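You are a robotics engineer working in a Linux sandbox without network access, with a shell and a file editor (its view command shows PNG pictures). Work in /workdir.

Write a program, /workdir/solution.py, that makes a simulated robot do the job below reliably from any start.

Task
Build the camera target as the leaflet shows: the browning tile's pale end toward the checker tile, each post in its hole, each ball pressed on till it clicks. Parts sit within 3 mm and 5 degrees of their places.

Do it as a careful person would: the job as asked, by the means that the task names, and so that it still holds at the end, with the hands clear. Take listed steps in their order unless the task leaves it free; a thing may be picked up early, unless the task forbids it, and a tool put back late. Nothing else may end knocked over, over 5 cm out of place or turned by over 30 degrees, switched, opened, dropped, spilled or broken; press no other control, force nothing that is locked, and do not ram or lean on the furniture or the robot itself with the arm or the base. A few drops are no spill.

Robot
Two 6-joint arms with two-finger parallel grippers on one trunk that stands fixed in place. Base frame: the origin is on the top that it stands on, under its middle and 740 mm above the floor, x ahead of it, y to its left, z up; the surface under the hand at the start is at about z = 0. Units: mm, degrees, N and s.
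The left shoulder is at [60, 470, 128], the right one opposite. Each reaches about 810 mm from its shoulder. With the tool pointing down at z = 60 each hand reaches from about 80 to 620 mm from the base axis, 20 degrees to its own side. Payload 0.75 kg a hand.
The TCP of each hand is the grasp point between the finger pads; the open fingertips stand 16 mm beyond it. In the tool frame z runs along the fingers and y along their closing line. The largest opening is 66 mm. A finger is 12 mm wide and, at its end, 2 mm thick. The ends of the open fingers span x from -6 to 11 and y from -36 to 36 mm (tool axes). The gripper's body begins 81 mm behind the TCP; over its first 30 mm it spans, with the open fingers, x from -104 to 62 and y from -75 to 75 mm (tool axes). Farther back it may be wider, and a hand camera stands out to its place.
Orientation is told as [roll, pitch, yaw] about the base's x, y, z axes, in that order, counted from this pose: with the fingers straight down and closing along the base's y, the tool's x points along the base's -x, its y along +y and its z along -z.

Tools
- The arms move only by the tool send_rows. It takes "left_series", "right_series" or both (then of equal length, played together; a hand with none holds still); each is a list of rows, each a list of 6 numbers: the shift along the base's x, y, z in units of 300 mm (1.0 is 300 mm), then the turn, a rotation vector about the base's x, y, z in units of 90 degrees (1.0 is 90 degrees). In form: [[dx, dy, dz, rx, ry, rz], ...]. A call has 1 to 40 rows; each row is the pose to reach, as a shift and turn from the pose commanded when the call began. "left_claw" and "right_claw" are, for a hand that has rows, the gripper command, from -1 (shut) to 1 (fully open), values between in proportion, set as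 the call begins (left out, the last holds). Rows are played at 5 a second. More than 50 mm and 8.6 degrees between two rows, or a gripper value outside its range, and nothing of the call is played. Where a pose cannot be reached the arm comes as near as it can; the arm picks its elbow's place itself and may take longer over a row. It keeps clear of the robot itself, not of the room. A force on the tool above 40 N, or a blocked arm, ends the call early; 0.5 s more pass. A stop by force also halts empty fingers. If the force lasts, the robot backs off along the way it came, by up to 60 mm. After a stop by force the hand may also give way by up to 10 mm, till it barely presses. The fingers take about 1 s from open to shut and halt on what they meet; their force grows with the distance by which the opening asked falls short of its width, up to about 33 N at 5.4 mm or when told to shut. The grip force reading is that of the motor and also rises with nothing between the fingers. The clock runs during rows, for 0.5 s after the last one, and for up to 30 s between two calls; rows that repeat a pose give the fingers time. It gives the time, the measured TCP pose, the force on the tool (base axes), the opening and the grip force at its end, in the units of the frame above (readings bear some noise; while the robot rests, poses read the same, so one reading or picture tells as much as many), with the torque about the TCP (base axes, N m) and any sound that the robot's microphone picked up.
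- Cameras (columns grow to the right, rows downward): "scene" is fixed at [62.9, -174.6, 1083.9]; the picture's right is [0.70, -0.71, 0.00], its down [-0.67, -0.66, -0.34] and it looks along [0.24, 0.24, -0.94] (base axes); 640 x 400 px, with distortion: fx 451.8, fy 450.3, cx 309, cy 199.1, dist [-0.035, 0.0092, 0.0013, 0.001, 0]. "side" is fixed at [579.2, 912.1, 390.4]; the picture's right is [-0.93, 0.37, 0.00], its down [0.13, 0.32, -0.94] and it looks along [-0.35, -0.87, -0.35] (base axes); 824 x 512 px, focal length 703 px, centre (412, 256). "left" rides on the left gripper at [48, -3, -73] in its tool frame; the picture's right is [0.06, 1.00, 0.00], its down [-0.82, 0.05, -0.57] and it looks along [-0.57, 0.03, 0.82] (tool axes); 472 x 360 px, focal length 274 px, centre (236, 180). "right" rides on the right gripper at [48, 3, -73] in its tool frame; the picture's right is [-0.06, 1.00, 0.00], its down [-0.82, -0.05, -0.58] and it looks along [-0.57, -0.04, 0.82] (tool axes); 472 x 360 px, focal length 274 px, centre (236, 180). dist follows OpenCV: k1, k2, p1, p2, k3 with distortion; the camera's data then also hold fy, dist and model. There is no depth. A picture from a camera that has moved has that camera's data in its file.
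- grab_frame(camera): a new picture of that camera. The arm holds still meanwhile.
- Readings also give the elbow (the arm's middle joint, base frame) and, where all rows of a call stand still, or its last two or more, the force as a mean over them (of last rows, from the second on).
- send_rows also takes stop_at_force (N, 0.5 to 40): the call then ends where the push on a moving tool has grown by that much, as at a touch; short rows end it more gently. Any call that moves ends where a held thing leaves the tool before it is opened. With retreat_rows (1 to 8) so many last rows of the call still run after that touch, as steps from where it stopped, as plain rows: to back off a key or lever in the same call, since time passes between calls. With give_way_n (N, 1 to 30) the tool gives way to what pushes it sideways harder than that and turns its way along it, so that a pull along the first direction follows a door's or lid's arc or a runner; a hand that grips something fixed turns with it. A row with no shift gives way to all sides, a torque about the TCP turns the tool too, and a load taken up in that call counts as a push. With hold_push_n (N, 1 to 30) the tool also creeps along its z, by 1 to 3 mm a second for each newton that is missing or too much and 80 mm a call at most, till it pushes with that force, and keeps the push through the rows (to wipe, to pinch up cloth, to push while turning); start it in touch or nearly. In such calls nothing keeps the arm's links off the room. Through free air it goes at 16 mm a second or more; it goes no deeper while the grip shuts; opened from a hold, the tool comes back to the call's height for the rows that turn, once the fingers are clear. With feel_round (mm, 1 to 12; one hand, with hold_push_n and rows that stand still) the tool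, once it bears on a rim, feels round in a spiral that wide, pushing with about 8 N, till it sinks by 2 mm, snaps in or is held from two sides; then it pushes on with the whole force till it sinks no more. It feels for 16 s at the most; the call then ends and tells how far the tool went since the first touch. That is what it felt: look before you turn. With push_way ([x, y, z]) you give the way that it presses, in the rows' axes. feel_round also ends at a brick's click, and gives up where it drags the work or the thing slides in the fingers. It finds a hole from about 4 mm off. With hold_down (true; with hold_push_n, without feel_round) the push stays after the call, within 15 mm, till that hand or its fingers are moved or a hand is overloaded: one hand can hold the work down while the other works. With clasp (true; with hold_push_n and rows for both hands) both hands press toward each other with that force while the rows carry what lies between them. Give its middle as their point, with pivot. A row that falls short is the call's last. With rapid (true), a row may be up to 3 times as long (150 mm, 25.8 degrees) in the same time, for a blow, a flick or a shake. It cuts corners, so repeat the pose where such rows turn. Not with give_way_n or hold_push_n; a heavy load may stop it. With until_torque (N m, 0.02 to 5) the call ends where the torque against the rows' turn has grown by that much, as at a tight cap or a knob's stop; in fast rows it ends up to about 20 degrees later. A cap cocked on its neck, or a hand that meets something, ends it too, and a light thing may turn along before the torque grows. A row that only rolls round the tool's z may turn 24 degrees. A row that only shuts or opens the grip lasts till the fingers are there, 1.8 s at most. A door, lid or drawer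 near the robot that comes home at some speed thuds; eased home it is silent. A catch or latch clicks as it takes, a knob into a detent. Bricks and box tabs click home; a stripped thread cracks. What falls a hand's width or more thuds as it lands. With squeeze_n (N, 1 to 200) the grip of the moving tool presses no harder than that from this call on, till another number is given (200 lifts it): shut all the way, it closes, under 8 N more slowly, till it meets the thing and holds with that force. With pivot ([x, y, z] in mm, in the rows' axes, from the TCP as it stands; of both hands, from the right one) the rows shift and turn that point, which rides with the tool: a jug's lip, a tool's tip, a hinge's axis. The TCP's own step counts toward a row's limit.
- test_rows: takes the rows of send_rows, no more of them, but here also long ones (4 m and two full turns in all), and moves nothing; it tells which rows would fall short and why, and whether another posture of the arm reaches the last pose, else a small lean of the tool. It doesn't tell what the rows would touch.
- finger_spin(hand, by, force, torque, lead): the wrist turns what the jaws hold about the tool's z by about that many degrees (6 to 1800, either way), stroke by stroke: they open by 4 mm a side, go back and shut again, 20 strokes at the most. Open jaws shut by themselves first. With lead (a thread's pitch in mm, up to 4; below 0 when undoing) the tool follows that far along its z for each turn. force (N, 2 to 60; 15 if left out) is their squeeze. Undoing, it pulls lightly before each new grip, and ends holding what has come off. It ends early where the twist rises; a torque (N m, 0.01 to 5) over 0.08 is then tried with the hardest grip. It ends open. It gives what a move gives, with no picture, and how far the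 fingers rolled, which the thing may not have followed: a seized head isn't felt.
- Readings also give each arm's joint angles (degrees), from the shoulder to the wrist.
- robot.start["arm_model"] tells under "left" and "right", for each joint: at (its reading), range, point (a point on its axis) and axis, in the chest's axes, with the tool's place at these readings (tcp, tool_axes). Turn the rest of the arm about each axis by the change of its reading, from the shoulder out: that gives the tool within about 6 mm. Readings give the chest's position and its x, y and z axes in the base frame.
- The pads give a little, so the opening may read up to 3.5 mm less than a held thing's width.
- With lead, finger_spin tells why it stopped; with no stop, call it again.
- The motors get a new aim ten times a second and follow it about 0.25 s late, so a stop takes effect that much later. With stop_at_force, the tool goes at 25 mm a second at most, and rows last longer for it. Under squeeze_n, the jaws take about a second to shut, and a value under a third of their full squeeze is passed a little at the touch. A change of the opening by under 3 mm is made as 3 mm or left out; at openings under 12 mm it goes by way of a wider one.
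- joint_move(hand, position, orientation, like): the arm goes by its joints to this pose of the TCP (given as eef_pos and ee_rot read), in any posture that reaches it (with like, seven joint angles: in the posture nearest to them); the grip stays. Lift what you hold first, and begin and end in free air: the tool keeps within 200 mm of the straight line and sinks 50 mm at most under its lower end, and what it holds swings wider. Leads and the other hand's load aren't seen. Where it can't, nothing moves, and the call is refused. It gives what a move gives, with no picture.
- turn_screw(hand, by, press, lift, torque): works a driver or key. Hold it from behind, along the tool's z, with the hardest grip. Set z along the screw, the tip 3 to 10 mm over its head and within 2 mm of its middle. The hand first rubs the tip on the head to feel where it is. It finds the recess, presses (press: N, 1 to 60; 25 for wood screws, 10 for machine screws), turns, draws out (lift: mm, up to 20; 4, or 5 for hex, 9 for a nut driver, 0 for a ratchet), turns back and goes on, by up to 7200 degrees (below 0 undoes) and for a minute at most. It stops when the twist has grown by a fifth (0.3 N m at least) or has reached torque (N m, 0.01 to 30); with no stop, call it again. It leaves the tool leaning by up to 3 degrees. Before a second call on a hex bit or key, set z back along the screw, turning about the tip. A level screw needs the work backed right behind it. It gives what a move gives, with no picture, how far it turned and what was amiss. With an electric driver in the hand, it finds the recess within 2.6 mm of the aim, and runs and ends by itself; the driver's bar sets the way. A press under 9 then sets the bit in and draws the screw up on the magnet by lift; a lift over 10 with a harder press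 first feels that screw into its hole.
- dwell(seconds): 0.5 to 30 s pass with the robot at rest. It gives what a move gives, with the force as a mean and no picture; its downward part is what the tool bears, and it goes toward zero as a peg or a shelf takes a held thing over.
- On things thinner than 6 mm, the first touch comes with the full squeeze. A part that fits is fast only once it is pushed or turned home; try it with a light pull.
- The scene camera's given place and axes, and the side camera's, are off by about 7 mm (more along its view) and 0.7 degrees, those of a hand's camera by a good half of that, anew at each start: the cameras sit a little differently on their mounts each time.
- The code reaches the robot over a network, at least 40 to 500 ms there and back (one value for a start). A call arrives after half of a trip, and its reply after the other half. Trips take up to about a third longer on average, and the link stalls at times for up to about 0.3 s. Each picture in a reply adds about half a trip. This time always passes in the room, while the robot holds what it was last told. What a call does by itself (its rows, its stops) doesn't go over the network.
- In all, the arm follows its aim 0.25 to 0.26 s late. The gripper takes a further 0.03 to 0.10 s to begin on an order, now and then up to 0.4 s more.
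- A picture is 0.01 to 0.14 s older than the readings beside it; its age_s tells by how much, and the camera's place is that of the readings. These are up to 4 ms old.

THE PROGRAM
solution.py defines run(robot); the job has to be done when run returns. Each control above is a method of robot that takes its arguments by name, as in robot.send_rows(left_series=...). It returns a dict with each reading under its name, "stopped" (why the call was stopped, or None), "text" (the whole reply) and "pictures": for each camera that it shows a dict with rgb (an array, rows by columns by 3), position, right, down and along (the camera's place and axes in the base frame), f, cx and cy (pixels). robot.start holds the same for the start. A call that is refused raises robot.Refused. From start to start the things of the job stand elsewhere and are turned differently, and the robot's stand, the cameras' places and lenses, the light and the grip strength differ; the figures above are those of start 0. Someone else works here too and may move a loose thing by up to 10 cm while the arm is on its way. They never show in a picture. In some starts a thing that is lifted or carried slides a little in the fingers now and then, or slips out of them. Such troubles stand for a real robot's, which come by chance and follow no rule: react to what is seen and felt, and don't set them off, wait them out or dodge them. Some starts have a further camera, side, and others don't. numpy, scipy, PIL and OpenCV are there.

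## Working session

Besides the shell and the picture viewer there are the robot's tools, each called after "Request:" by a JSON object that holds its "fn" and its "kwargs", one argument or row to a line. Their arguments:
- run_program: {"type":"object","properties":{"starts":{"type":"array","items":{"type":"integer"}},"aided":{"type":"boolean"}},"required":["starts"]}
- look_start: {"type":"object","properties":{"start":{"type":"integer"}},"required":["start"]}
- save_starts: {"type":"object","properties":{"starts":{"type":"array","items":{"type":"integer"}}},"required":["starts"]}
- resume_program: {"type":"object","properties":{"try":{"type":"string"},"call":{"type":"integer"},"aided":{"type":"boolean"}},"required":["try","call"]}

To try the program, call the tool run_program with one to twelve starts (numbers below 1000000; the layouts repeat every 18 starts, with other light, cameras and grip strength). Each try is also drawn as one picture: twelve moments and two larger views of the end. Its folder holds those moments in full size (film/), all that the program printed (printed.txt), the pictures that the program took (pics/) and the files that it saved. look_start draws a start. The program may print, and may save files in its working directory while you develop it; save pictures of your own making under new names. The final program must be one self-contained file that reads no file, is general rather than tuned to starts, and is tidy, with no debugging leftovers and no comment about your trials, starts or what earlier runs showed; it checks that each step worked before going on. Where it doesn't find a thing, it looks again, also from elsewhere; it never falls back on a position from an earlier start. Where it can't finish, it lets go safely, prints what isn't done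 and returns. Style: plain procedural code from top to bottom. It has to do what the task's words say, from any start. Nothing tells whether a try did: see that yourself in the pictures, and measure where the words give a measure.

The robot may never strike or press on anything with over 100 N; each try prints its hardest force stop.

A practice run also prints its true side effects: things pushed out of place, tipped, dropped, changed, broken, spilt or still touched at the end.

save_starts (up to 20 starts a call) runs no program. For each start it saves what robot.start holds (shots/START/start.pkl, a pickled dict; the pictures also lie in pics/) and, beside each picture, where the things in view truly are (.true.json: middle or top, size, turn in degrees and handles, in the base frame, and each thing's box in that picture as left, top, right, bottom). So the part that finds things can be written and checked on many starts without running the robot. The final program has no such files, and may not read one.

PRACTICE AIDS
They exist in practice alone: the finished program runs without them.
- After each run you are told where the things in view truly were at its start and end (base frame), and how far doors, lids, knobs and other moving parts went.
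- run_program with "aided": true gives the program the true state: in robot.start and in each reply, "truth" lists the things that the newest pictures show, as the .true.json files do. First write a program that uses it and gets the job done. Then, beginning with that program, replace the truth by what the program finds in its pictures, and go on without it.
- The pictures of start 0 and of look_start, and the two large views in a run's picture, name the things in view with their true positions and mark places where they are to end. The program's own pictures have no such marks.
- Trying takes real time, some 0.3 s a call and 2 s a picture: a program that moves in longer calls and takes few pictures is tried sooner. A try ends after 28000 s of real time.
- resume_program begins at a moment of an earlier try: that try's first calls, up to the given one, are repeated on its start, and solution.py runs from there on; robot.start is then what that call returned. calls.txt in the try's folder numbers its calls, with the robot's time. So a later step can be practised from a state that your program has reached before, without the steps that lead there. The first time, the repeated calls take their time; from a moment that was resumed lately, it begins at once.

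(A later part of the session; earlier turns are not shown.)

```bash
cd /workdir; cat src/a_head.py src/b_math.py src/c_motion.py
```

```text
"""Build the camera target: two tiles, five posts and five balls go onto the plate.

Each arm is calibrated on the plate with its own hand camera. Every part is then
found by fitting its outline to pictures, grasped, measured in the fingers, set in
its place and looked at again. Lengths are in mm, angles in degrees, and poses are
4 x 4 matrices in the base frame.
"""
from functools import cache, partial
from itertools import islice

import cv2
import numpy as np
from numpy.linalg import inv, norm
from scipy import fft, ndimage
from scipy.optimize import least_squares
from scipy.spatial.transform import Rotation

# The target as the leaflet shows it, in the frame of the plate's top face.
PLATE_HALF = (120, 85)
PLATE_HEIGHT, RIM_HEIGHT, RING_RADIUS, HOLE_RADIUS = 22, 4, 10.45, 5.1
RINGS = [(x, y) for y in (62, 12) for x in (-90, -30, 30, 90)]
POCKETS = {"checker tile": (-58, -50), "browning tile": (48, -50)}
HOLES = {"red post": (-90, 62), "blue post": (30, 62), "green post": (90, 62),
         "yellow post": (-30, 12), "purple post": (90, 12)}

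# A tile's origin is the middle of its top face; the pale end lies toward -x.
TILE_HALF = {"checker tile": (35, 25), "browning tile": (48, 18)}
TILE_HEIGHT = 16

# A post's origin is under the middle of its flange; z runs toward the ball's end.
SHAFT_TOP = {"red post": 95, "blue post": 80, "green post": 65,
             "yellow post": 50, "purple post": 36.5}
FLANGE_RADIUS, FLANGE_HEIGHT, SHAFT_RADIUS = 16.5, 3.3, 8
PIN_RADIUS, PIN_LENGTH, STUD_RADIUS, STUD_LENGTH = 4, 14, 2.5, 8

# A ball's origin is its centre; its neck points along -z.
BALL_RADIUS, NECK_RADIUS, NECK_END = 12, 6, 15
BALL_FALL = 70  # how far it leans when it has fallen over

# The holders that the parts came in; their origins are the middles of their top faces.
BLOCK_HALF, STRIP_HALF = (125, 30), (120, 20)
TOPS = {"plate": PLATE_HEIGHT, "block": 20, "strip": 8, "checker tile": TILE_HEIGHT, "browning tile": TILE_HEIGHT}

COUNTS = {**dict.fromkeys([*POCKETS, *HOLES], 1), "ball": len(HOLES)}
PARTS = list(COUNTS)

# The arms. Joints: waist, shoulder, elbow, forearm roll, wrist, tool roll.
SIDES = {"left": -1, "right": 1}
LOWEST = np.array([-150, -70, 30, -125, 22, -168])
HIGHEST = np.array([150, 66, 165, 125, 123, 168])
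PARKED = np.array([0, -20, 92, 0, 110, 0.0])
FRICTION = np.array([0.18, 0.6, 0.35, 0.05, 0.05, 0.15])  # a joint's lag, degrees
STIFFNESS = np.array([2.8, 4.5, 4.0, 1.0, 1.8, 1.0])  # N m per degree
FULL_OPENING = 66


class Setback(Exception):
    """A step didn't go as planned."""


# ---------------------------------------------------------------- poses

def shift(x=0.0, y=0.0, z=0.0):
    pose = np.eye(4)
    pose[:3, 3] = x, y, z
    return pose


def turn(axis, degrees):
    i, j = {"x": (1, 2), "y": (2, 0), "z": (0, 1)}[axis]
    cos, sin = np.cos(np.radians(degrees)), np.sin(np.radians(degrees))
    pose = np.eye(4)
    pose[i, i], pose[i, j], pose[j, i], pose[j, j] = cos, -sin, sin, cos
    return pose


DOWN = turn("y", 180)  # the tool with its fingers straight down


def apply(pose, points):
    return np.asarray(points, float) @ pose[:3, :3].T + pose[:3, 3]


def nudge(pose, step):
    """The pose shifted by step[:3] and turned about its own origin by step[3:]."""
    moved = shift(*(pose[:3, 3] + step[:3]))
    moved[:3, :3] = Rotation.from_rotvec(step[3:], degrees=True).as_matrix() @ pose[:3, :3]
    return moved


def difference(start, end):
    """The step that nudges start to end."""
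    rotation = Rotation.from_matrix(end[:3, :3] @ start[:3, :3].T)
    return np.r_[end[:3, 3] - start[:3, 3], rotation.as_rotvec(degrees=True)]


def unit(vectors):
    return vectors / (norm(vectors, axis=-1, keepdims=True) + 1e-12)


def heading(vector):
    return np.degrees(np.arctan2(vector[1], vector[0]))


def lean(pose):
    """The angle between a pose's z axis and the vertical."""
    return np.degrees(np.arccos(np.clip(pose[2, 2], -1, 1)))


# ---------------------------------------------------------------- kinematics

def shoulder(side):
    return shift(60, -470 * side, 128)


def forward(side, q):
    return (shoulder(side) @ turn("z", side * q[0]) @ turn("y", q[1]) @ shift(59.6, 0, 300)
            @ turn("y", q[2]) @ shift(z=300) @ turn("z", side * q[3]) @ turn("y", q[4])
            @ shift(z=199.7) @ turn("z", side * q[5]))


def inverse(side, pose):
    """Joints for a tool pose, elbow up; out of reach the elbow is taken as straight."""
    wrist = pose[:3, 3] - 199.7 * pose[:3, 2] - shoulder(side)[:3, 3]
    upper, kink = np.hypot(59.6, 300), heading((300, 59.6))
    bend = np.arccos(np.clip((wrist @ wrist - upper ** 2 - 300 ** 2) / (600 * upper), -1, 1))
    waist, elbow = heading(wrist), np.degrees(bend) + kink
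    lift = (heading((wrist[2], norm(wrist[:2]))) - kink
            - heading((upper + 300 * np.cos(bend), 300 * np.sin(bend))))
    rest = (turn("z", waist) @ turn("y", lift + elbow)).T @ pose
    return np.array([side * waist, lift, elbow, side * heading(rest[:2, 2]), lean(rest),
                     side * heading((-rest[2, 0], rest[2, 1]))])


def hand_pose(arm, q=None):
    """Where the tool truly is at these joint readings (by default the present ones)."""
    q = arm["q"] if q is None else q
    return arm["base"] @ forward(arm["side"], q + arm["offsets"])


def joints_for(arm, pose):
    return inverse(arm["side"], inv(arm["base"]) @ pose) - arm["offsets"]


def joint_room(q):
    """Degrees left to the nearest joint limit; below zero the pose is out of reach."""
    return min((q - LOWEST).min(), (HIGHEST - q).min())


def sag(q):
    upper, fore = np.sin(np.radians([q[1] + 11, q[1] + q[2]]))
    return np.array([0, 0.95 * upper + 0.57 * fore, 0.63 * fore, 0, 0, 0])


# ---------------------------------------------------------------- moving

def read_tool(reply, hand):
    pose = shift(*reply[hand + "_eef_pos"])
    pose[:3, :3] = Rotation.from_euler("xyz", reply[hand + "_ee_rot"], degrees=True).as_matrix()
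    return pose @ DOWN


def read_camera(picture):
    pose = shift(*picture["position"])
    axes = np.array([picture["right"], picture["down"], picture["along"]]).T
    pose[:3, :3] = Rotation.from_matrix(axes).as_matrix()
    return pose


def take_readings(arm, reply):
    arm["q"] = inverse(arm["side"], read_tool(reply, arm["hand"]))
    arm["gap"] = reply[arm["hand"] + "_grip_width"]


def home(arm):
    """Park an arm by its joints, which also makes its commanded pose known."""
    pose = forward(arm["side"], PARKED)
    angles = Rotation.from_matrix((pose @ DOWN)[:3, :3]).as_euler("xyz", degrees=True)
    take_readings(arm, arm["robot"].joint_move(
        hand=arm["hand"], position=pose[:3, 3].tolist(), orientation=angles.tolist(),
        like=np.insert(PARKED, 2, 0).tolist()))
    arm["aim"], arm["trim"] = PARKED, np.zeros(6)


def start_arm(robot, hand):
    mount = inv(read_tool(robot.start, hand)) @ read_camera(robot.start["pictures"][hand])
    arm = {"robot": robot, "hand": hand, "side": SIDES[hand], "base": np.eye(4), "offsets": np.zeros(6),
           "mount": mount, "camera": mount, "table": None, "held": None, "tries": 0, "clicked": False}
    home(arm)
    return arm


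def between(side, start, end, mm, degrees):
    """Even steps in the joints from start to end, none longer than mm or degrees."""
    count = 1
    while True:
        path = np.linspace(start, end, count + 1)
        poses = [forward(side, q) for q in path]
        steps = np.array([difference(a, b) for a, b in zip(poses, poses[1:])])
        excess = max(norm(steps[:, :3], axis=1).max() / mm, norm(steps[:, 3:], axis=1).max() / degrees)
        if excess <= 1:
            return list(path[1:])
        count = int(count * excess) + 1


def send(arm, aims, opening=None):
    """Play joint aims as rows. Returns the last reply."""
    hand, side = arm["hand"], arm["side"]
    rows = []
    for start, end in zip([arm["aim"]] + aims, aims):
        rows += between(side, start, end, 49, 8.4)
    claw = {} if opening is None else {hand + "_claw": float(2 * opening / FULL_OPENING - 1)}
    for first in range(0, len(rows), 40):
        origin, part = forward(side, arm["aim"]), rows[first:first + 40]
        series = [(difference(origin, forward(side, q)) / np.repeat([300, 90], 3)).tolist() for q in part]
        reply = arm["robot"].send_rows(**{hand + "_series": series}, **claw)
        take_readings(arm, reply)
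        arm["clicked"] |= "snap" in str(reply.get("heard"))
        trouble = reply["stopped"] or ("out of reach" in reply["text"] and "a pose was out of reach")
        arm["aim"] = arm["q"] if trouble else part[-1]
        if trouble:
            raise Setback(f"the {hand} arm stopped: {trouble}")
    return reply


def follow(arm, path, opening=None, push=0):
    """Take the joints along a path, leading them by their friction, their sag and a push (N) downward."""
    heights = [forward(arm["side"], path[-1] + step)[2, 3] for step in np.r_[np.eye(6), -np.eye(6)]]
    levers = np.degrees(np.subtract(heights[:6], heights[6:]) / 2) / 1000
    aims, stuck, way = [], arm["q"], np.zeros(6)
    for q in path:
        moves = abs(q - stuck) > 0.04
        way, stuck = np.where(moves, np.sign(q - stuck), way), np.where(moves, q, stuck)
        aims.append(q + FRICTION * way - sag(q) + arm["trim"] - push * levers / STIFFNESS)
    return send(arm, aims + aims[-1:], opening)


def straight(arm, start, end, mm):
    """Joints along a straight line of the tool, in steps of about mm."""
    step = difference(start, end)
    count = int(max(norm(step[:3]) / mm, norm(step[3:]) / 7)) + 1
    return [joints_for(arm, nudge(start, step * k / count)) for k in range(1, count + 1)]


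def settle(arm, pose, tolerance, tries=4):
    """Bring the tool to a nearby pose, trimming the joints by what they miss."""
    for _ in range(tries):
        follow(arm, straight(arm, hand_pose(arm), pose, 6))
        arm["trim"] = (arm["trim"] + 0.35 * (joints_for(arm, pose) - arm["q"])).clip(-0.5, 0.5)
        if norm(difference(hand_pose(arm), pose) * [1, 1, 0.6, 0.6, 0.6, 0.6]) < tolerance:
            break
```

```bash
cd /workdir; cat src/d_fit.py
```

```text
# ---------------------------------------------------------------- pictures

def look(arm):
    picture = arm["robot"].grab_frame(camera=arm["hand"])["pictures"][arm["hand"]]
    arm["q"] = inverse(arm["side"], read_camera(picture) @ inv(arm["mount"]))
    return {"arm": arm, "q": arm["q"], "gap": arm["gap"], "held": arm["held"], "rgb": np.float32(picture["rgb"]),
            "f": picture["f"], "centre": np.array([picture["cx"], picture["cy"]]) - 0.5}


def camera_pose(view):
    return hand_pose(view["arm"], view["q"]) @ view["arm"]["camera"]


def project(view, points):
    """Pixels of points that are given in the camera's frame."""
    return view["f"] * points[..., :2] / np.maximum(points[..., 2:], 1) + view["centre"]


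def sample(image, pixels, border=cv2.BORDER_REPLICATE):
    return cv2.remap(image, np.float32(pixels), None, cv2.INTER_LINEAR, borderMode=border)


def cover(view, mask, points, margin=0):
    """Mark the convex hull of points, given in the camera's frame, in a mask."""
    hull = cv2.convexHull(np.int32(project(view, points).clip(-9000, 9000).round()))
    cv2.fillConvexPoly(mask, hull, 1)
    if margin:
        cv2.polylines(mask, [hull], True, 1, 2 * margin)


def finger_mask(view, margin=3):
    """The pixels that the hand's own fingers hide."""
    mask = np.zeros(view["rgb"].shape[:2], np.uint8)
    blade = [(-1.6, 0, 16), (8.5, 0, 16), (8.5, 2, 16), (-25, 6.5, -50), (-25, 30, -50),
             (17, 20, -27), (17, 3, -27)]
    knuckle = [(x, y, z) for x, z in ((24.5, -38), (29, -47), (29, -65), (-25, -65)) for y in (6, 28)]
    for sign in (-1, 1):
        for part in (blade, knuckle):
            points = (np.array(part) + [0, view["gap"] / 2, 0]) * [1, sign, 1]
            cover(view, mask, apply(inv(view["arm"]["camera"]), points), margin)
    return mask


# ---------------------------------------------------------------- outlines
# An outline is a list of rows: a point, the edge's direction there, and the way to
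# the side that shows more of the thing's tint. It depends on where the eye is.

GREY, BLUISH = np.full(3, 1 / 3), np.array([-0.5, -0.5, 1])


def edge(start, end, toward, spacing=3.0):
    start, end = np.array(start, float), np.array(end, float)
    count = max(int(norm(end - start) / spacing), 2)
    points = np.linspace(start, end, 2 * count + 1)[1::2]
    return np.hstack([points, np.tile(np.r_[unit(end - start), toward], (count, 1))])


def circle(centre, radius, count, axes=np.eye(3)):
    angles = np.linspace(0, 2 * np.pi, count, endpoint=False)[:, None]
    out = np.cos(angles) * axes[0] + np.sin(angles) * axes[1]
    return np.hstack([centre + radius * out, np.cross(axes[2], out), -out])


def reverse(outline):
    return outline * np.repeat([1, 1, -1], 3)


def rectangle(half_x, half_y):
    """The four sides of a rectangle as start, end and outward direction."""
    corners = np.array([(1, -1, 0), (1, 1, 0), (-1, 1, 0), (-1, -1, 0), (1, -1, 0)])
    return [(a * [half_x, half_y, 0], b * [half_x, half_y, 0], (a + b) / 2)
            for a, b in zip(corners, corners[1:])]


def top_edges(eye, half):
    """The edges of a box's top face, at z = 0, that stand out against the table."""
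    return np.vstack([edge(start, end, out, 5) for start, end, out in rectangle(*half) if (eye - start) @ out <= 0])


def finger_outline(gap):
    edges = []
    for sign in (-1, 1):
        def at(x, y, z):
            return x, sign * (gap / 2 + y), z
        edges += [edge(at(7, -0.1, 16), at(0, -0.1, 16), (0, -sign, 0), 0.7),
                  edge(at(-1.6, -0.1, 16), at(-14.3, 3.5, -19), (0, -sign, 0), 1.5),
                  edge(at(8.3, 2, 16), at(12.4, 10.5, -4), (1, 0, 0.5), 1)]
    return np.vstack(edges)


def plate_outline(eye):
    """The plate's edges, the white rings round its holes and the white rims of its pockets."""
    edges = [top_edges(eye, PLATE_HALF)]
    for x, y in RINGS:
        edges += [circle((x, y, 0.1), RING_RADIUS, 24), reverse(circle((x, y, 0.1), HOLE_RADIUS, 12))]
    for name, (x, y) in POCKETS.items():
        for start, end, out in rectangle(*TILE_HALF[name]):
            rod = np.array([x, y, RIM_HEIGHT - 0.4]) + 2 * out
            across = unit(np.cross(end - start, eye - start - rod))
            for side in (across, -across):
                edges.append(edge(start + rod + 1.2 * side, end + rod + 1.2 * side, -side, 5))
    return np.vstack(edges)


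def checker_outline(eye):
    edges = []
    for i in range(7):
        for j in range(5):
            if (i + j) % 2:
                centre = np.array([10 * i - 30, 10 * j - 20, 0])
                edges += [edge(centre + 0.8 * start + out, centre + 0.8 * end + out, out)
                          for start, end, out in rectangle(5, 5)]
    return np.vstack(edges)


def browning_outline(eye):
    """The white border and the steps between the five shades."""
    half_x, half_y = np.array(TILE_HALF["browning tile"]) - 2
    edges = [edge(start, end, out) for start, end, out in rectangle(half_x, half_y)]
    edges += [edge((x, -half_y, 0), (x, half_y, 0), (-1, 0, 0)) for x in np.linspace(-half_x, half_x, 6)[1:-1]]
    return np.vstack(edges)


def post_cylinders(name):
    """Flange, shaft, pin and stud, each as radius, lowest and highest z."""
    top = SHAFT_TOP[name]
    return [(FLANGE_RADIUS, 0, FLANGE_HEIGHT), (SHAFT_RADIUS, FLANGE_HEIGHT, top),
            (PIN_RADIUS, -PIN_LENGTH, 0), (STUD_RADIUS, top, top + STUD_LENGTH)]


def pierced(eye, points, radius, low, high):
    """Whether the lines of sight through the points meet a cylinder about the z axis."""
    rays = points - eye + 1e-9
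    near, far = np.sort((np.array([[low], [high]]) - eye[2]) / rays[:, 2], axis=0)
    nearest = np.clip(-(rays[:, :2] @ eye[:2]) / (rays[:, :2] ** 2).sum(axis=1), near, far)
    return norm(eye[:2] + nearest[:, None] * rays[:, :2], axis=1) < radius


def post_outline(name, eye):
    """The silhouette of a post's coloured part."""
    cylinders, edges = post_cylinders(name), []
    for radius, low, high in cylinders[:2]:
        edges += [circle((0, 0, z), radius, int(4 * radius)) for z in (low, high)]
        graze = np.degrees(np.arccos(min(radius / norm(eye[:2]), 1)))
        for angle in heading(eye) + np.array([-graze, graze]):
            out = radius * turn("z", angle)[:3, 0]
            edges.append(edge(out + [0, 0, low], out + [0, 0, high], -out, min(2, (high - low) / 6)))
    outline = np.vstack(edges)
    for radius, low, high in cylinders:
        outline = outline[~pierced(eye, outline[:, :3], radius - 0.01, low + 0.01, high - 0.01)]
    inside = np.clip(outline[:, 2], FLANGE_HEIGHT / 2, SHAFT_TOP[name] - 5)[:, None] * [0, 0, 1]
    outline[:, 6:] = unit(inside - outline[:, :3])
    return outline


def ball_outline(eye):
    sight, sine = unit(eye), BALL_RADIUS / norm(eye)
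    across = unit(np.cross(sight, [0.01, 0.02, 1]))
    return circle(BALL_RADIUS * sine * sight, BALL_RADIUS * np.sqrt(1 - sine ** 2), 48,
                  [across, np.cross(sight, across), sight])


# A shape is an outline, the mix of colours that rises across it, and the least such rise.
# With two mixes, a change of either in any direction counts.
SHAPES = {"plate": (plate_outline, GREY, 0.025),
          "checker tile": (checker_outline, GREY, 0.06),
          "browning tile": (browning_outline, np.array([0, 0.4, 0.6]), 0.02),
          "block": (lambda eye: reverse(top_edges(eye, BLOCK_HALF)), np.array([1, -0.5, -0.5]), 0.015),
          "strip": (lambda eye: reverse(top_edges(eye, STRIP_HALF)), -GREY, 0.025),
          "ball": (ball_outline, np.c_[GREY, 3 * BLUISH], 0.015)}
TINTS = {"red post": (1, -0.7, -0.3), "blue post": (-0.7, -0.3, 1), "green post": (-0.7, 1, -0.3),
         "yellow post": (0.4, 0.6, -1), "purple post": (0.2, -1, 0.8)}
SHAPES.update({name: (partial(post_outline, name), np.array(tint), 0.015) for name, tint in TINTS.items()})

# The colours of the plain things, as shares of the table's red, green and blue.
COLOURS = {"block": (0.93, 0.74, 0.58), "strip": (0.47, 0.49, 0.57), "ball": (0.91, 0.94, 1.06),
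           "red post": (0.94, 0.35, 0.37), "blue post": (0.31, 0.45, 0.86), "green post": (0.31, 0.61, 0.38),
           "yellow post": (1.01, 0.81, 0.24), "purple post": (0.54, 0.37, 0.85)}
MIDDLE_BROWN = (1.04, 0.77, 0.41)


def likeness(colours, wanted):
    """How near colours are to a wanted one, from 0 to 1."""
    hue, brightness = wanted / np.mean(wanted), colours.mean(axis=-1, keepdims=True) + 1e-3
    off_hue = norm(colours / brightness - hue, axis=-1) / (0.03 + 0.27 * norm(hue - 1))
    off_brightness = np.log(brightness[..., 0] / np.mean(wanted)) / (0.2 + 0.35 * norm(hue - 1))
    return np.exp(-(off_hue ** 2 + off_brightness ** 2) / 2)


# ---------------------------------------------------------------- fitting

def find_edges(view, tint, pixels, normals, reach):
    """How far along each normal the tint rises most, and how steeply."""
    steps = np.arange(-reach - 3, reach + 3.1, 0.5)
    line = pixels[:, None] + steps[:, None] * normals[:, None]
    beside = (normals[:, ::-1] * [1, -1])[:, None]
    colours = sum(sample(view["rgb"], line + k * beside) for k in (-1, 0, 1)) / 3 / view["arm"]["table"]
    rise = 2 * ndimage.gaussian_filter1d(colours @ tint, max(1.5, reach / 4), axis=1, order=1)
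    if tint.ndim == 2:
        rise = norm(rise, axis=2)
    peak = (rise >= ndimage.maximum_filter1d(rise, 3, axis=1)) & (abs(steps) <= reach)
    best = np.argmax(peak * rise * np.exp(-0.3 * (steps / reach) ** 2), axis=1)
    rows = np.arange(len(best))
    # The exact place is taken in linear light, where blur doesn't shift an edge.
    slope = norm(ndimage.gaussian_filter1d(colours ** 2.2, 1.2, axis=1, order=1), axis=2)
    slope *= abs(steps - steps[best, None]) <= 1.5
    weight = np.maximum(slope - 0.5 * slope.max(axis=1, keepdims=True), 0) + 1e-12
    return weight @ steps / weight.sum(axis=1), (peak * rise)[rows, best]


def fit(view, camera, shape, prior, spread, mask, reaches, start=None):
    """Move a pose, within its spread round a prior, till the shape's outline lies on the picture's edges.

    Returns the pose, the share of the visible outline that was matched, the share of
    the outline that is visible, and the information matrix of the result.
    """
    outline_from, tint, least = shape
    to_camera, firmness = inv(camera), 1 / np.square(spread)
    pose = prior if start is None else start
    size = np.array(view["rgb"].shape[1::-1])
    for reach in reaches:
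        outline = outline_from(apply(inv(pose), camera[:3, 3]))
        total = len(outline)
        pixels = project(view, apply(to_camera @ pose, outline[:, :3]))
        visible = ((pixels > 3) & (pixels < size - 4)).all(axis=1)
        if mask is not None:
            columns, rows = np.int32(pixels[visible].round()).T
            visible[visible] = mask[rows, columns] == 0
        if visible.sum() < 12:
            return {"pose": prior, "match": 0.0, "seen": 0.0, "information": np.diag(firmness)}
        outline, pixels = outline[visible], pixels[visible]
        along, toward = (project(view, apply(to_camera @ pose, outline[:, :3] + 0.1 * way)) - pixels
                         for way in (outline[:, 3:6], outline[:, 6:]))
        normals = unit(along[:, ::-1] * [1, -1])
        normals *= np.where((normals * toward).sum(axis=1, keepdims=True) < 0, -1, 1)
        offsets, strength = find_edges(view, tint, pixels, normals, reach)
        goals = (pixels * normals).sum(axis=1) + offsets
        for tolerance in np.array([0.6, 0.4, 0.3, 0.2, 0.2]) * reach:
            arms = outline[:, :3] @ pose[:3, :3].T
            points = apply(to_camera, arms + pose[:3, 3])
            pixels = project(view, points)
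            errors = (pixels * normals).sum(axis=1) - goals
            depthwise = -((pixels - view["centre"]) * normals).sum(axis=1)
            pull = np.c_[view["f"] * normals, depthwise] / points[:, 2:] @ to_camera[:3, :3]
            jacobian = np.hstack([pull, np.radians(np.cross(arms, pull))])
            weights = (strength > least) / (1 + (errors / tolerance) ** 2) ** 2 / (0.3 * reach) ** 2
            information = jacobian.T * weights @ jacobian + np.diag(firmness)
            gradient = jacobian.T @ (weights * errors) + firmness * difference(prior, pose)
            pose = nudge(pose, -np.linalg.solve(information, gradient))
    match = np.mean((strength > least) & (abs(errors) < 0.8))
    return {"pose": pose, "match": match, "seen": len(outline) / total, "information": information}


def best_fit(view, camera, name, pose, spread, mask):
    """A fit near the expected outline; if that matches badly, also over a wider range and at other depths."""
    attempt = partial(fit, view, camera, SHAPES[name], pose, spread, mask)
    sight = unit(pose[:3, 3] - camera[:3, 3])
    best = first = attempt((5, 3, 2, 2))
    for reaches, deeper in (((16, 8, 4, 2, 2), 0), ((32, 16, 8, 4, 2, 2), 0), ((5, 3, 2, 2), -4), ((5, 3, 2, 2), 4)):
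        if best["match"] < 0.93:
            other = attempt(reaches, shift(*deeper * sight) @ best["pose"] if deeper else pose)
            best = max(best, other, key=lambda result: result["match"] * min(result["seen"], first["seen"] or 1))
    return best


def loose_fit(view, camera, name, pose, spread, mask):
    """The best fit within a spread, or a far wider one if it shows that the part has slid or tipped."""
    result = best_fit(view, camera, name, pose, spread, mask)
    if result["match"] < 0.8 and name != "ball":
        others = [best_fit(view, camera, name, pose @ shift(z=-slide), np.maximum(spread, 2) * 3, mask)
                  for slide in (0, 10, 20)]
        other = max(others, key=lambda other: other["match"] * min(other["seen"], result["seen"]))
        if other["match"] > max(result["match"] + 0.15, 0.7):
            return other
    return result


# ---------------------------------------------------------------- searching

MAP_CORNER, MAP_END, MAP_STEP = np.array([-80, -720]), (760, 780), 2.5


def colours_at(views, points):
    """The colours at a grid of points, mostly from near and steep views; NaN where none shows them."""
    total, weights = 0, 0
    for view in views:
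        inner = cv2.distanceTransform(np.pad(1 - view["mask"], 1), cv2.DIST_L1, 3)[1:-1, 1:-1]
        camera = camera_pose(view)
        seen = np.float32(apply(inv(camera), points))
        layers = sample(np.dstack([view["rgb"] / view["arm"]["table"], (inner - 1).clip(0, 30)]),
                        project(view, seen), cv2.BORDER_CONSTANT)
        nearness = 300 * (camera[2, 3] - points[..., 2:]) ** 2 / norm(seen, axis=-1, keepdims=True) ** 3
        weight = layers[..., 3:] * nearness ** 8
        total, weights = total + weight * layers[..., :3], weights + weight
    return total / np.where(weights > 0, weights, np.nan)


def top_view(views, height, plate=None):
    """A map of the colours as they would lie at a height over the table, or over the plate where that is."""
    x, y = np.meshgrid(*(np.arange(low, high, MAP_STEP) for low, high in zip(MAP_CORNER, MAP_END)))
    points = np.dstack([x, y, np.full(x.shape, height)])
    if plate:
        points[covers(plate, points), 2] += PLATE_HEIGHT
    return colours_at(views, points)


def search_map(colours, name, rest, yaws, count):
    """The likeliest poses of a thing on a map: its rest pose, shifted and turned by one of the yaws."""
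    outline_from, tint, _ = SHAPES[name]
    feature = likeness(colours, COLOURS[name]) if name in COLOURS else colours @ tint
    # Slopes and the outline's normals are complex numbers, so one correlation scores all shifts.
    slopes = np.nan_to_num(np.gradient(feature, axis=1) + 1j * np.gradient(feature, axis=0))
    spectrum = fft.fft2(np.complex64(ndimage.gaussian_filter(slopes, 1)))
    outline, scores = outline_from(apply(inv(rest), (1, 0, 1e4))), []
    for yaw in yaws:
        spin, kernel = turn("z", yaw) @ rest, np.zeros_like(spectrum)
        columns, rows = np.int32((apply(spin, outline[:, :3])[:, :2] / MAP_STEP).round()).T
        np.add.at(kernel, (rows, columns), unit(outline[:, 6:] @ spin[:2, :3].T) @ [1, 1j])
        scores.append(fft.ifft2(spectrum * fft.fft2(kernel).conj()).real)
    best, which = np.max(scores, axis=0), np.argmax(scores, axis=0)
    if name == "browning tile":
        best = best * ndimage.maximum_filter(np.nan_to_num(likeness(colours, MIDDLE_BROWN)), 7)
    peaks = np.argwhere(best == ndimage.maximum_filter(best, 9))
    peaks = peaks[np.argsort(-best[tuple(peaks.T)])[:count]]
    return [shift(*MAP_CORNER + MAP_STEP * peak[::-1]) @ turn("z", yaws[which[tuple(peak)]]) @ rest
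            for peak in peaks]
```

```bash
cd /workdir; cat src/e_room.py src/f_calib.py src/g_things.py
```

```text
# ---------------------------------------------------------------- keeping clear
# A solid is a pose, half sizes in x and y, a corner radius, its lowest and highest z,
# and the margin that the hand keeps from it.

def solid(pose, half_x, half_y, radius, low, high, margin):
    return np.r_[inv(pose)[:3].ravel(), half_x, half_y, radius, low, high, margin]


def block_points(low, high, spacing):
    """Points on the surface of a box."""
    axes = [np.linspace(a, b, int((b - a) / spacing) + 2) for a, b in zip(low, high)]
    points = np.stack(np.meshgrid(*axes), axis=-1).reshape(-1, 3)
    return points[((points == low) | (points == high)).any(axis=1)]


BODY = np.vstack([block_points((-22, -75, -105), (22, 75, -81), 16),
                  block_points((-104, -24, -135), (-60, 24, -93), 16),
                  block_points((42, -12, -88), (62, 12, -68), 16),
                  block_points((-40, -35, -230), (35, 35, -115), 25)])


@cache
def hand_points(gap):
    """Points on the gripper and in the depth of its jaws, in the tool's frame."""
    depths = [-81, -42, -20, 0, 16]
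    parts = [BODY, block_points((-8, -gap / 4, -70), (14, gap / 4, -10), 14)]
    for z in np.linspace(-72, 16, 12):
        back, front, thick = (np.interp(z, depths, sizes) for sizes in
                              ([-22, -25, -16, -8, -2], [24, 30, 23, 14, 9], [27, 27, 21, 10, 2.5]))
        blade = block_points((back, gap / 2, z), (front, gap / 2 + thick, z), 15)[::2]
        parts += [blade, blade * [1, -1, 1]]
    return np.vstack(parts)


def loaded_hand(arm, gap):
    """Points on the gripper and on what it holds."""
    points, held = hand_points(round(gap)), arm["held"]
    return np.vstack([points, apply(held["in_hand"], thing_points(held))]) if held else points


def corner_distance(a, b):
    return np.sqrt(np.maximum(a, 0) ** 2 + np.maximum(b, 0) ** 2) + np.minimum(np.maximum(a, b), 0)


def distances(points, solids):
    """Each point's distance from each solid, less the solid's margin."""
    frames = solids[:, :12].reshape(-1, 3, 4)
    half_x, half_y, radius, low, high, margin = solids[:, 12:].T[..., None]
    x, y, z = (frames[:, :, :3] @ points.T + frames[:, :, 3:]).transpose(1, 0, 2)
    side = corner_distance(abs(x) - half_x, abs(y) - half_y) - radius
    return corner_distance(side, np.maximum(low - z, z - high)) - margin


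def clearance(points, solids):
    """The least distance between points and solids; all beyond 40 mm counts the same."""
    middle = points.mean(axis=0, keepdims=True)
    near = distances(middle, solids)[:, 0] < norm(points - middle, axis=1).max() + 40
    return distances(points, solids[near]).min(initial=40)


TABLE = solid(np.eye(4), 0, 0, 5000, -500, 0, 2)
UNEXPLORED = np.array([solid(np.eye(4), 0, 0, 5000, -500, 130, 0),
                       solid(shift(470, 0, 130) @ turn("y", 36), 0, 700, 10, -100, 170, 10)])
ROBOT = np.array([solid(np.eye(4), 0, 0, 30, 0, 75, 25), solid(turn("y", -13), 0, 0, 25, 0, 900, 15)]
                 + [solid(shift(60, y), 6, 6, 94, 0, 76, 14) for y in (-470, 470)])


def room_at(arm, q, points, solids):
    """The clearance of the hand, given by its points, from the solids and the robot itself."""
    return min(clearance(apply(hand_pose(arm, q), points), solids),
               clearance(apply(forward(arm["side"], q), points), ROBOT))


def raised(arm, q, level):
    """Joints with the tool lifted to a level, and drawn in as far as reach demands."""
    pose = hand_pose(arm, q)
    rise = level - pose[2, 3]
    inward = unit(shoulder(arm["side"])[:2, 3] - pose[:2, 3])
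    for pull in range(0, 250, 10) if rise > 0 else ():
        lifted = joints_for(arm, shift(*(pull * inward), rise) @ pose)
        if lifted[2] > LOWEST[2]:
            lifted[5] = q[5] + (lifted[5] - q[5] + 180) % 360 - 180
            return lifted.clip(LOWEST - 4, HIGHEST + 2)
    return q


def travel(arm, goal, solids, opening=None):
    """Go to the goal's joints by the lowest way that passes everything with room to spare."""
    side = arm["side"]
    points = loaded_hand(arm, max(arm["gap"], opening or 0))
    best = None
    for level in (0, 70, 100, 130, 160, 200, 250, 320):
        corners = [arm["q"], raised(arm, arm["q"], level), raised(arm, goal, level), goal]
        legs = [(a, b, mm) for a, b, mm in zip(corners, corners[1:], (25, 44, 25)) if a is not b]
        dense = [arm["q"]] + [q for a, b, _ in legs for q in between(side, a, b, 15, 6)]
        poses = [hand_pose(arm, q) for q in dense]
        room = np.array([room_at(arm, q, points, solids) for q in dense])
        gone = np.cumsum([0] + [norm(a[:3, 3] - b[:3, 3]) for a, b in zip(poses, poses[1:])])
        wanted = np.minimum(np.minimum(room[0] + 0.2 * gone, room[-1] + 0.2 * (gone[-1] - gone)) - 3, 20)
        slack = (room - wanted).min()
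        if best is None or slack > best[0]:
            best = slack, legs
        if slack >= 0:
            break
    path = [q for a, b, mm in best[1] for q in between(side, a, b, mm, 7.6)]
    arm["trim"] = arm["trim"] / 2
    return follow(arm, path, opening)


def facing(azimuth, tilt):
    """The tool's orientation with its fingers leaning by tilt toward the azimuth."""
    return turn("z", azimuth) @ turn("y", -tilt) @ DOWN


def viewpoints(arm, point, distance, solids, tilts):
    """Joints from which the hand camera sees a point just above the fingertips."""
    ahead = arm["camera"][:3, 3] + distance * turn("y", -17)[:3, 2]
    points = loaded_hand(arm, FULL_OPENING)
    found = []
    for tilt in tilts:
        for azimuth in range(0, 360, 20):
            pose = shift(*point) @ facing(azimuth, tilt) @ shift(*-ahead)
            q = joints_for(arm, pose)
            if joint_room(q) > 0 and room_at(arm, q, points, solids) > 15:
                found.append(q)
    return found


# ---------------------------------------------------------------- survey and calibration

def survey(arm, aside):
    """Pictures of all of the table on the arm's side, from bearings that are turned aside by some degrees."""
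    views = []
    for radius, height, tilt, bearings in ((175, 320, -12, (-30, 10, 50, 90)),
                                           (400, 300, 5, range(86, -21, -21))):
        for bearing in bearings:
            pose = (shoulder(arm["side"]) @ turn("z", arm["side"] * (bearing - aside))
                    @ shift(radius, 0, height - 128) @ facing(0, tilt))
            travel(arm, joints_for(arm, pose), UNEXPLORED, None if arm["held"] else FULL_OPENING)
            views.append(look(arm))
    travel(arm, PARKED, UNEXPLORED)
    return views


def learn_camera(arm, views):
    """Take the table's colour, and the camera's place on the hand from the fingers' outline."""
    arm["table"] = np.median([view["rgb"][:100, 100:-100] for view in views], axis=(0, 1, 2))
    fingers = (lambda eye: finger_outline(arm["gap"]), GREY, 0.05)
    fits = [fit(view, np.eye(4), fingers, inv(arm["mount"]), [5, 5, 5, 0.5, 0.5, 0.5],
                None, (30, 20, 10, 4, 2, 2)) for view in views]
    fits = sorted(fits, key=lambda result: -result["match"])[:5]
    steps = [difference(arm["mount"], inv(result["pose"])) for result in fits]
    arm["camera"] = nudge(arm["mount"], np.median(steps, axis=0))


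def level(pose, height):
    return shift(*pose[:2, 3], height) @ turn("z", heading(pose[:2, 0]))


def in_view(view, point):
    pixel = project(view, apply(inv(camera_pose(view)), point))
    return bool(np.all((pixel > 0) & (pixel < view["rgb"].shape[1::-1])))


def spot_plate(view, guess=None):
    """Fit the plate in one picture, even if the camera's pose is rough; None if it isn't there."""
    camera, mask = camera_pose(view), finger_mask(view)
    poses = [guess] if guess is not None else search_map(
        top_view([dict(view, mask=mask)], PLATE_HEIGHT), "plate", rest_pose("plate"), range(0, 360, 4), 4)
    fits = [fit(view, camera, SHAPES["plate"], pose, [15, 15, 15, 3, 3, 3], mask, (12, 8, 4, 2, 2))
            for pose in poses]
    best = max(fits, key=lambda result: result["match"] * result["seen"])
    if best["match"] > 0.65 and best["seen"] > 0.4:
        return dict(best, q=view["q"], camera=camera)
    return spot_plate(view) if guess is not None else None


def first_sight(views):
    """The plate's rough pose, from the pictures that show most dark ground."""
    def darkness(view):
        dark = top_view([dict(view, mask=finger_mask(view))], PLATE_HEIGHT).mean(axis=2) < 0.5
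        return cv2.erode(cv2.dilate(np.uint8(dark), np.ones((10, 10))), np.ones((30, 30))).sum()

    for view in sorted(views, key=darkness, reverse=True):
        seen = spot_plate(view)
        if seen:
            return level(seen["pose"], PLATE_HEIGHT)
    raise Setback("the plate isn't seen")


def disagreement(arm, seen, plate):
    """How far a sighting of the plate is from what the arm's model expects."""
    camera = hand_pose(arm, seen["q"]) @ arm["camera"]
    return difference(seen["pose"], seen["camera"] @ inv(camera) @ plate)


def solve_arm(arm, sightings, camera):
    """Fit base, joint offsets and camera to sightings of the plate. Returns the plate's pose."""
    spread = np.r_[6, 6, 6, 0.5, 0.5, 1, 1, 1, 2.5, 2.5, 2.5, 0.3, 0.3, 0.6, 0.5, 0.5, 0.5, 50, 50, 10]
    floor = np.diag(np.repeat([0.5, 0.1], 3) ** 2)
    weights = [inv(np.linalg.cholesky(4 * inv(seen["information"]) + floor)) for seen in sightings]
    pivot, tips, plate = shoulder(arm["side"]), shift(3, 0, 16), level(sightings[-1]["pose"], PLATE_HEIGHT)

    def take(x):
        arm["base"] = nudge(pivot, np.r_[x[:5], 0]) @ inv(pivot)
        arm["offsets"] = x[5:11]
        arm["camera"] = nudge(tips, x[11:17]) @ inv(tips) @ camera
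        return nudge(plate, np.r_[x[17:19], 0, 0, 0, x[19]])

    def errors(x):
        pose = take(x)
        misses = [weight @ disagreement(arm, seen, pose) for seen, weight in zip(sightings, weights)]
        return np.r_[np.ravel(misses), x / spread]

    return take(least_squares(errors, np.zeros(20), x_scale=spread, loss="soft_l1", f_scale=2).x)


def calibrate(arm, views, plate):
    """Look at the plate from well-spread postures and fit the arm's model to what is seen."""
    camera = arm["camera"]
    sightings = list(filter(None, [spot_plate(view, plate) for view in views if in_view(view, plate[:3, 3])]))
    postures = [q for distance in (240, 300)
                for q in viewpoints(arm, plate[:3, 3], distance, UNEXPLORED, (-15, 0, 15, 30))]
    postures = postures or [view["q"] for view in views]
    taken = [seen["q"] for seen in sightings] + [arm["q"]]
    for _ in range(5):
        taken.append(max(postures, key=lambda q: norm((q - taken) * [2, 2, 2, 2, 2, 0.7], axis=1).min()))
    for q in sorted(taken[-5:], key=lambda q: q[5]):
        if sightings:
            plate = solve_arm(arm, sightings, camera)
        travel(arm, q, UNEXPLORED)
        sightings += filter(None, [spot_plate(look(arm), plate)])
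    travel(arm, PARKED, UNEXPLORED)
    while len(sightings) >= 4:
        plate = solve_arm(arm, sightings, camera)
        misses = [norm(disagreement(arm, seen, plate)[:3]) for seen in sightings]
        note("calibrated", np.round(misses, 1))
        if max(misses) < 8:
            return plate
        del sightings[np.argmax(misses)]
    raise Setback("too few sightings of the plate agree to calibrate on it")


def get_bearings(arms, surveys):
    """Calibrate both arms on the plate and bring them into one frame. Returns the plate."""
    for arm, views in zip(arms, surveys):
        arm.update(base=np.eye(4), offsets=np.zeros(6))
        learn_camera(arm, views)
    guess = first_sight(sum(surveys, []))
    poses = [calibrate(arm, views, guess) for arm, views in zip(arms, surveys)]
    plate = nudge(poses[0], difference(*poses) / 2)
    for arm, pose in zip(arms, poses):
        arm["base"] = plate @ inv(pose) @ arm["base"]
    return {"name": "plate", "pose": plate}


# ---------------------------------------------------------------- things
# A thing is a dict with a name and a pose. A part that is in its place also has "on",
# the plate or post that bears it, and "local", its pose there. The plate comes first.

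def bodies(name):
    """A thing's bulk as rounded boxes: half sizes in x and y, radius, lowest and highest z."""
    if name in HOLES:
        return [(0, 0, *cylinder) for cylinder in post_cylinders(name)]
    if name in TILE_HALF:
        return [(*TILE_HALF[name], 0, -TILE_HEIGHT, 0)]
    return {"ball": [(0, 0, BALL_RADIUS, -BALL_RADIUS, BALL_RADIUS), (0, 0, NECK_RADIUS, -NECK_END, 0)],
            "plate": [(*PLATE_HALF, 0, -PLATE_HEIGHT, RIM_HEIGHT)],
            "block": [(*BLOCK_HALF, 0, -TOPS["block"], 0)],
            "strip": [(*STRIP_HALF, 0, -TOPS["strip"], 5)]}[name]


@cache
def body_points(half_x, half_y, radius, low, high):
    if not radius:
        return block_points((-half_x, -half_y, low), (half_x, half_y, high), 17)
    return np.vstack([circle((0, 0, z), radius, 12)[:, :3]
                      for z in np.linspace(low, high, int((high - low) / 20) + 2)])


def thing_points(thing):
    return np.vstack([body_points(*body) for body in bodies(thing["name"])])


def middle(thing):
    return apply(thing["pose"], thing_points(thing).mean(axis=0))


def covers(thing, points):
    """Whether points lie over or under a thing that is a box."""
    return (abs(apply(inv(thing["pose"]), points)[..., :2]) < bodies(thing["name"])[0][:2]).all(axis=-1)


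def among(thing, things):
    return any(thing is other for other in things)


def in_place(things):
    return [thing for thing in things if "on" in thing]


def lacking(things):
    """The names of the parts that aren't among the things."""
    names = [thing["name"] for thing in things]
    return [name for name in PARTS for _ in range(COUNTS[name] - names.count(name))]


BOARD = shift(0, -102) @ turn("x", -30)  # the leaflet's slanted face, in its x and z


def solids_of(things):
    """The table and the things as solids; a post that stands loose gets a wider berth."""
    solids = [TABLE]
    for thing in things:
        if thing["name"] == "leaflet":
            solids += [solid(thing["pose"] @ BOARD, 210, 0, 5, 0, 312, 8),
                       solid(shift(thing["pose"][0, 3] + 125), 0, 2000, 20, 0, 900, 8)]
            continue
        loose = "on" not in thing and thing["name"] != "plate"
        solids += [solid(thing["pose"], *body, 2 * loose + 3 * (loose and thing["name"] in HOLES))
                   for body in bodies(thing["name"])]
    return np.array(solids)


def carry_along(things):
    """Let the parts that are in their places follow the plate."""
    for thing in in_place(things):
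        thing["pose"] = thing["on"]["pose"] @ thing["local"]


def rest_pose(name, lying=False):
    """A thing's pose on the table at the origin; a post may stand on its pin or lie."""
    if name in TOPS:
        return shift(z=TOPS[name])
    if not lying:
        return shift(z=PIN_LENGTH if name in HOLES else NECK_END)
    slope = heading((SHAFT_TOP[name] - FLANGE_HEIGHT, FLANGE_RADIUS - SHAFT_RADIUS))
    return shift(z=FLANGE_RADIUS) @ turn("y", 90 + slope)
```

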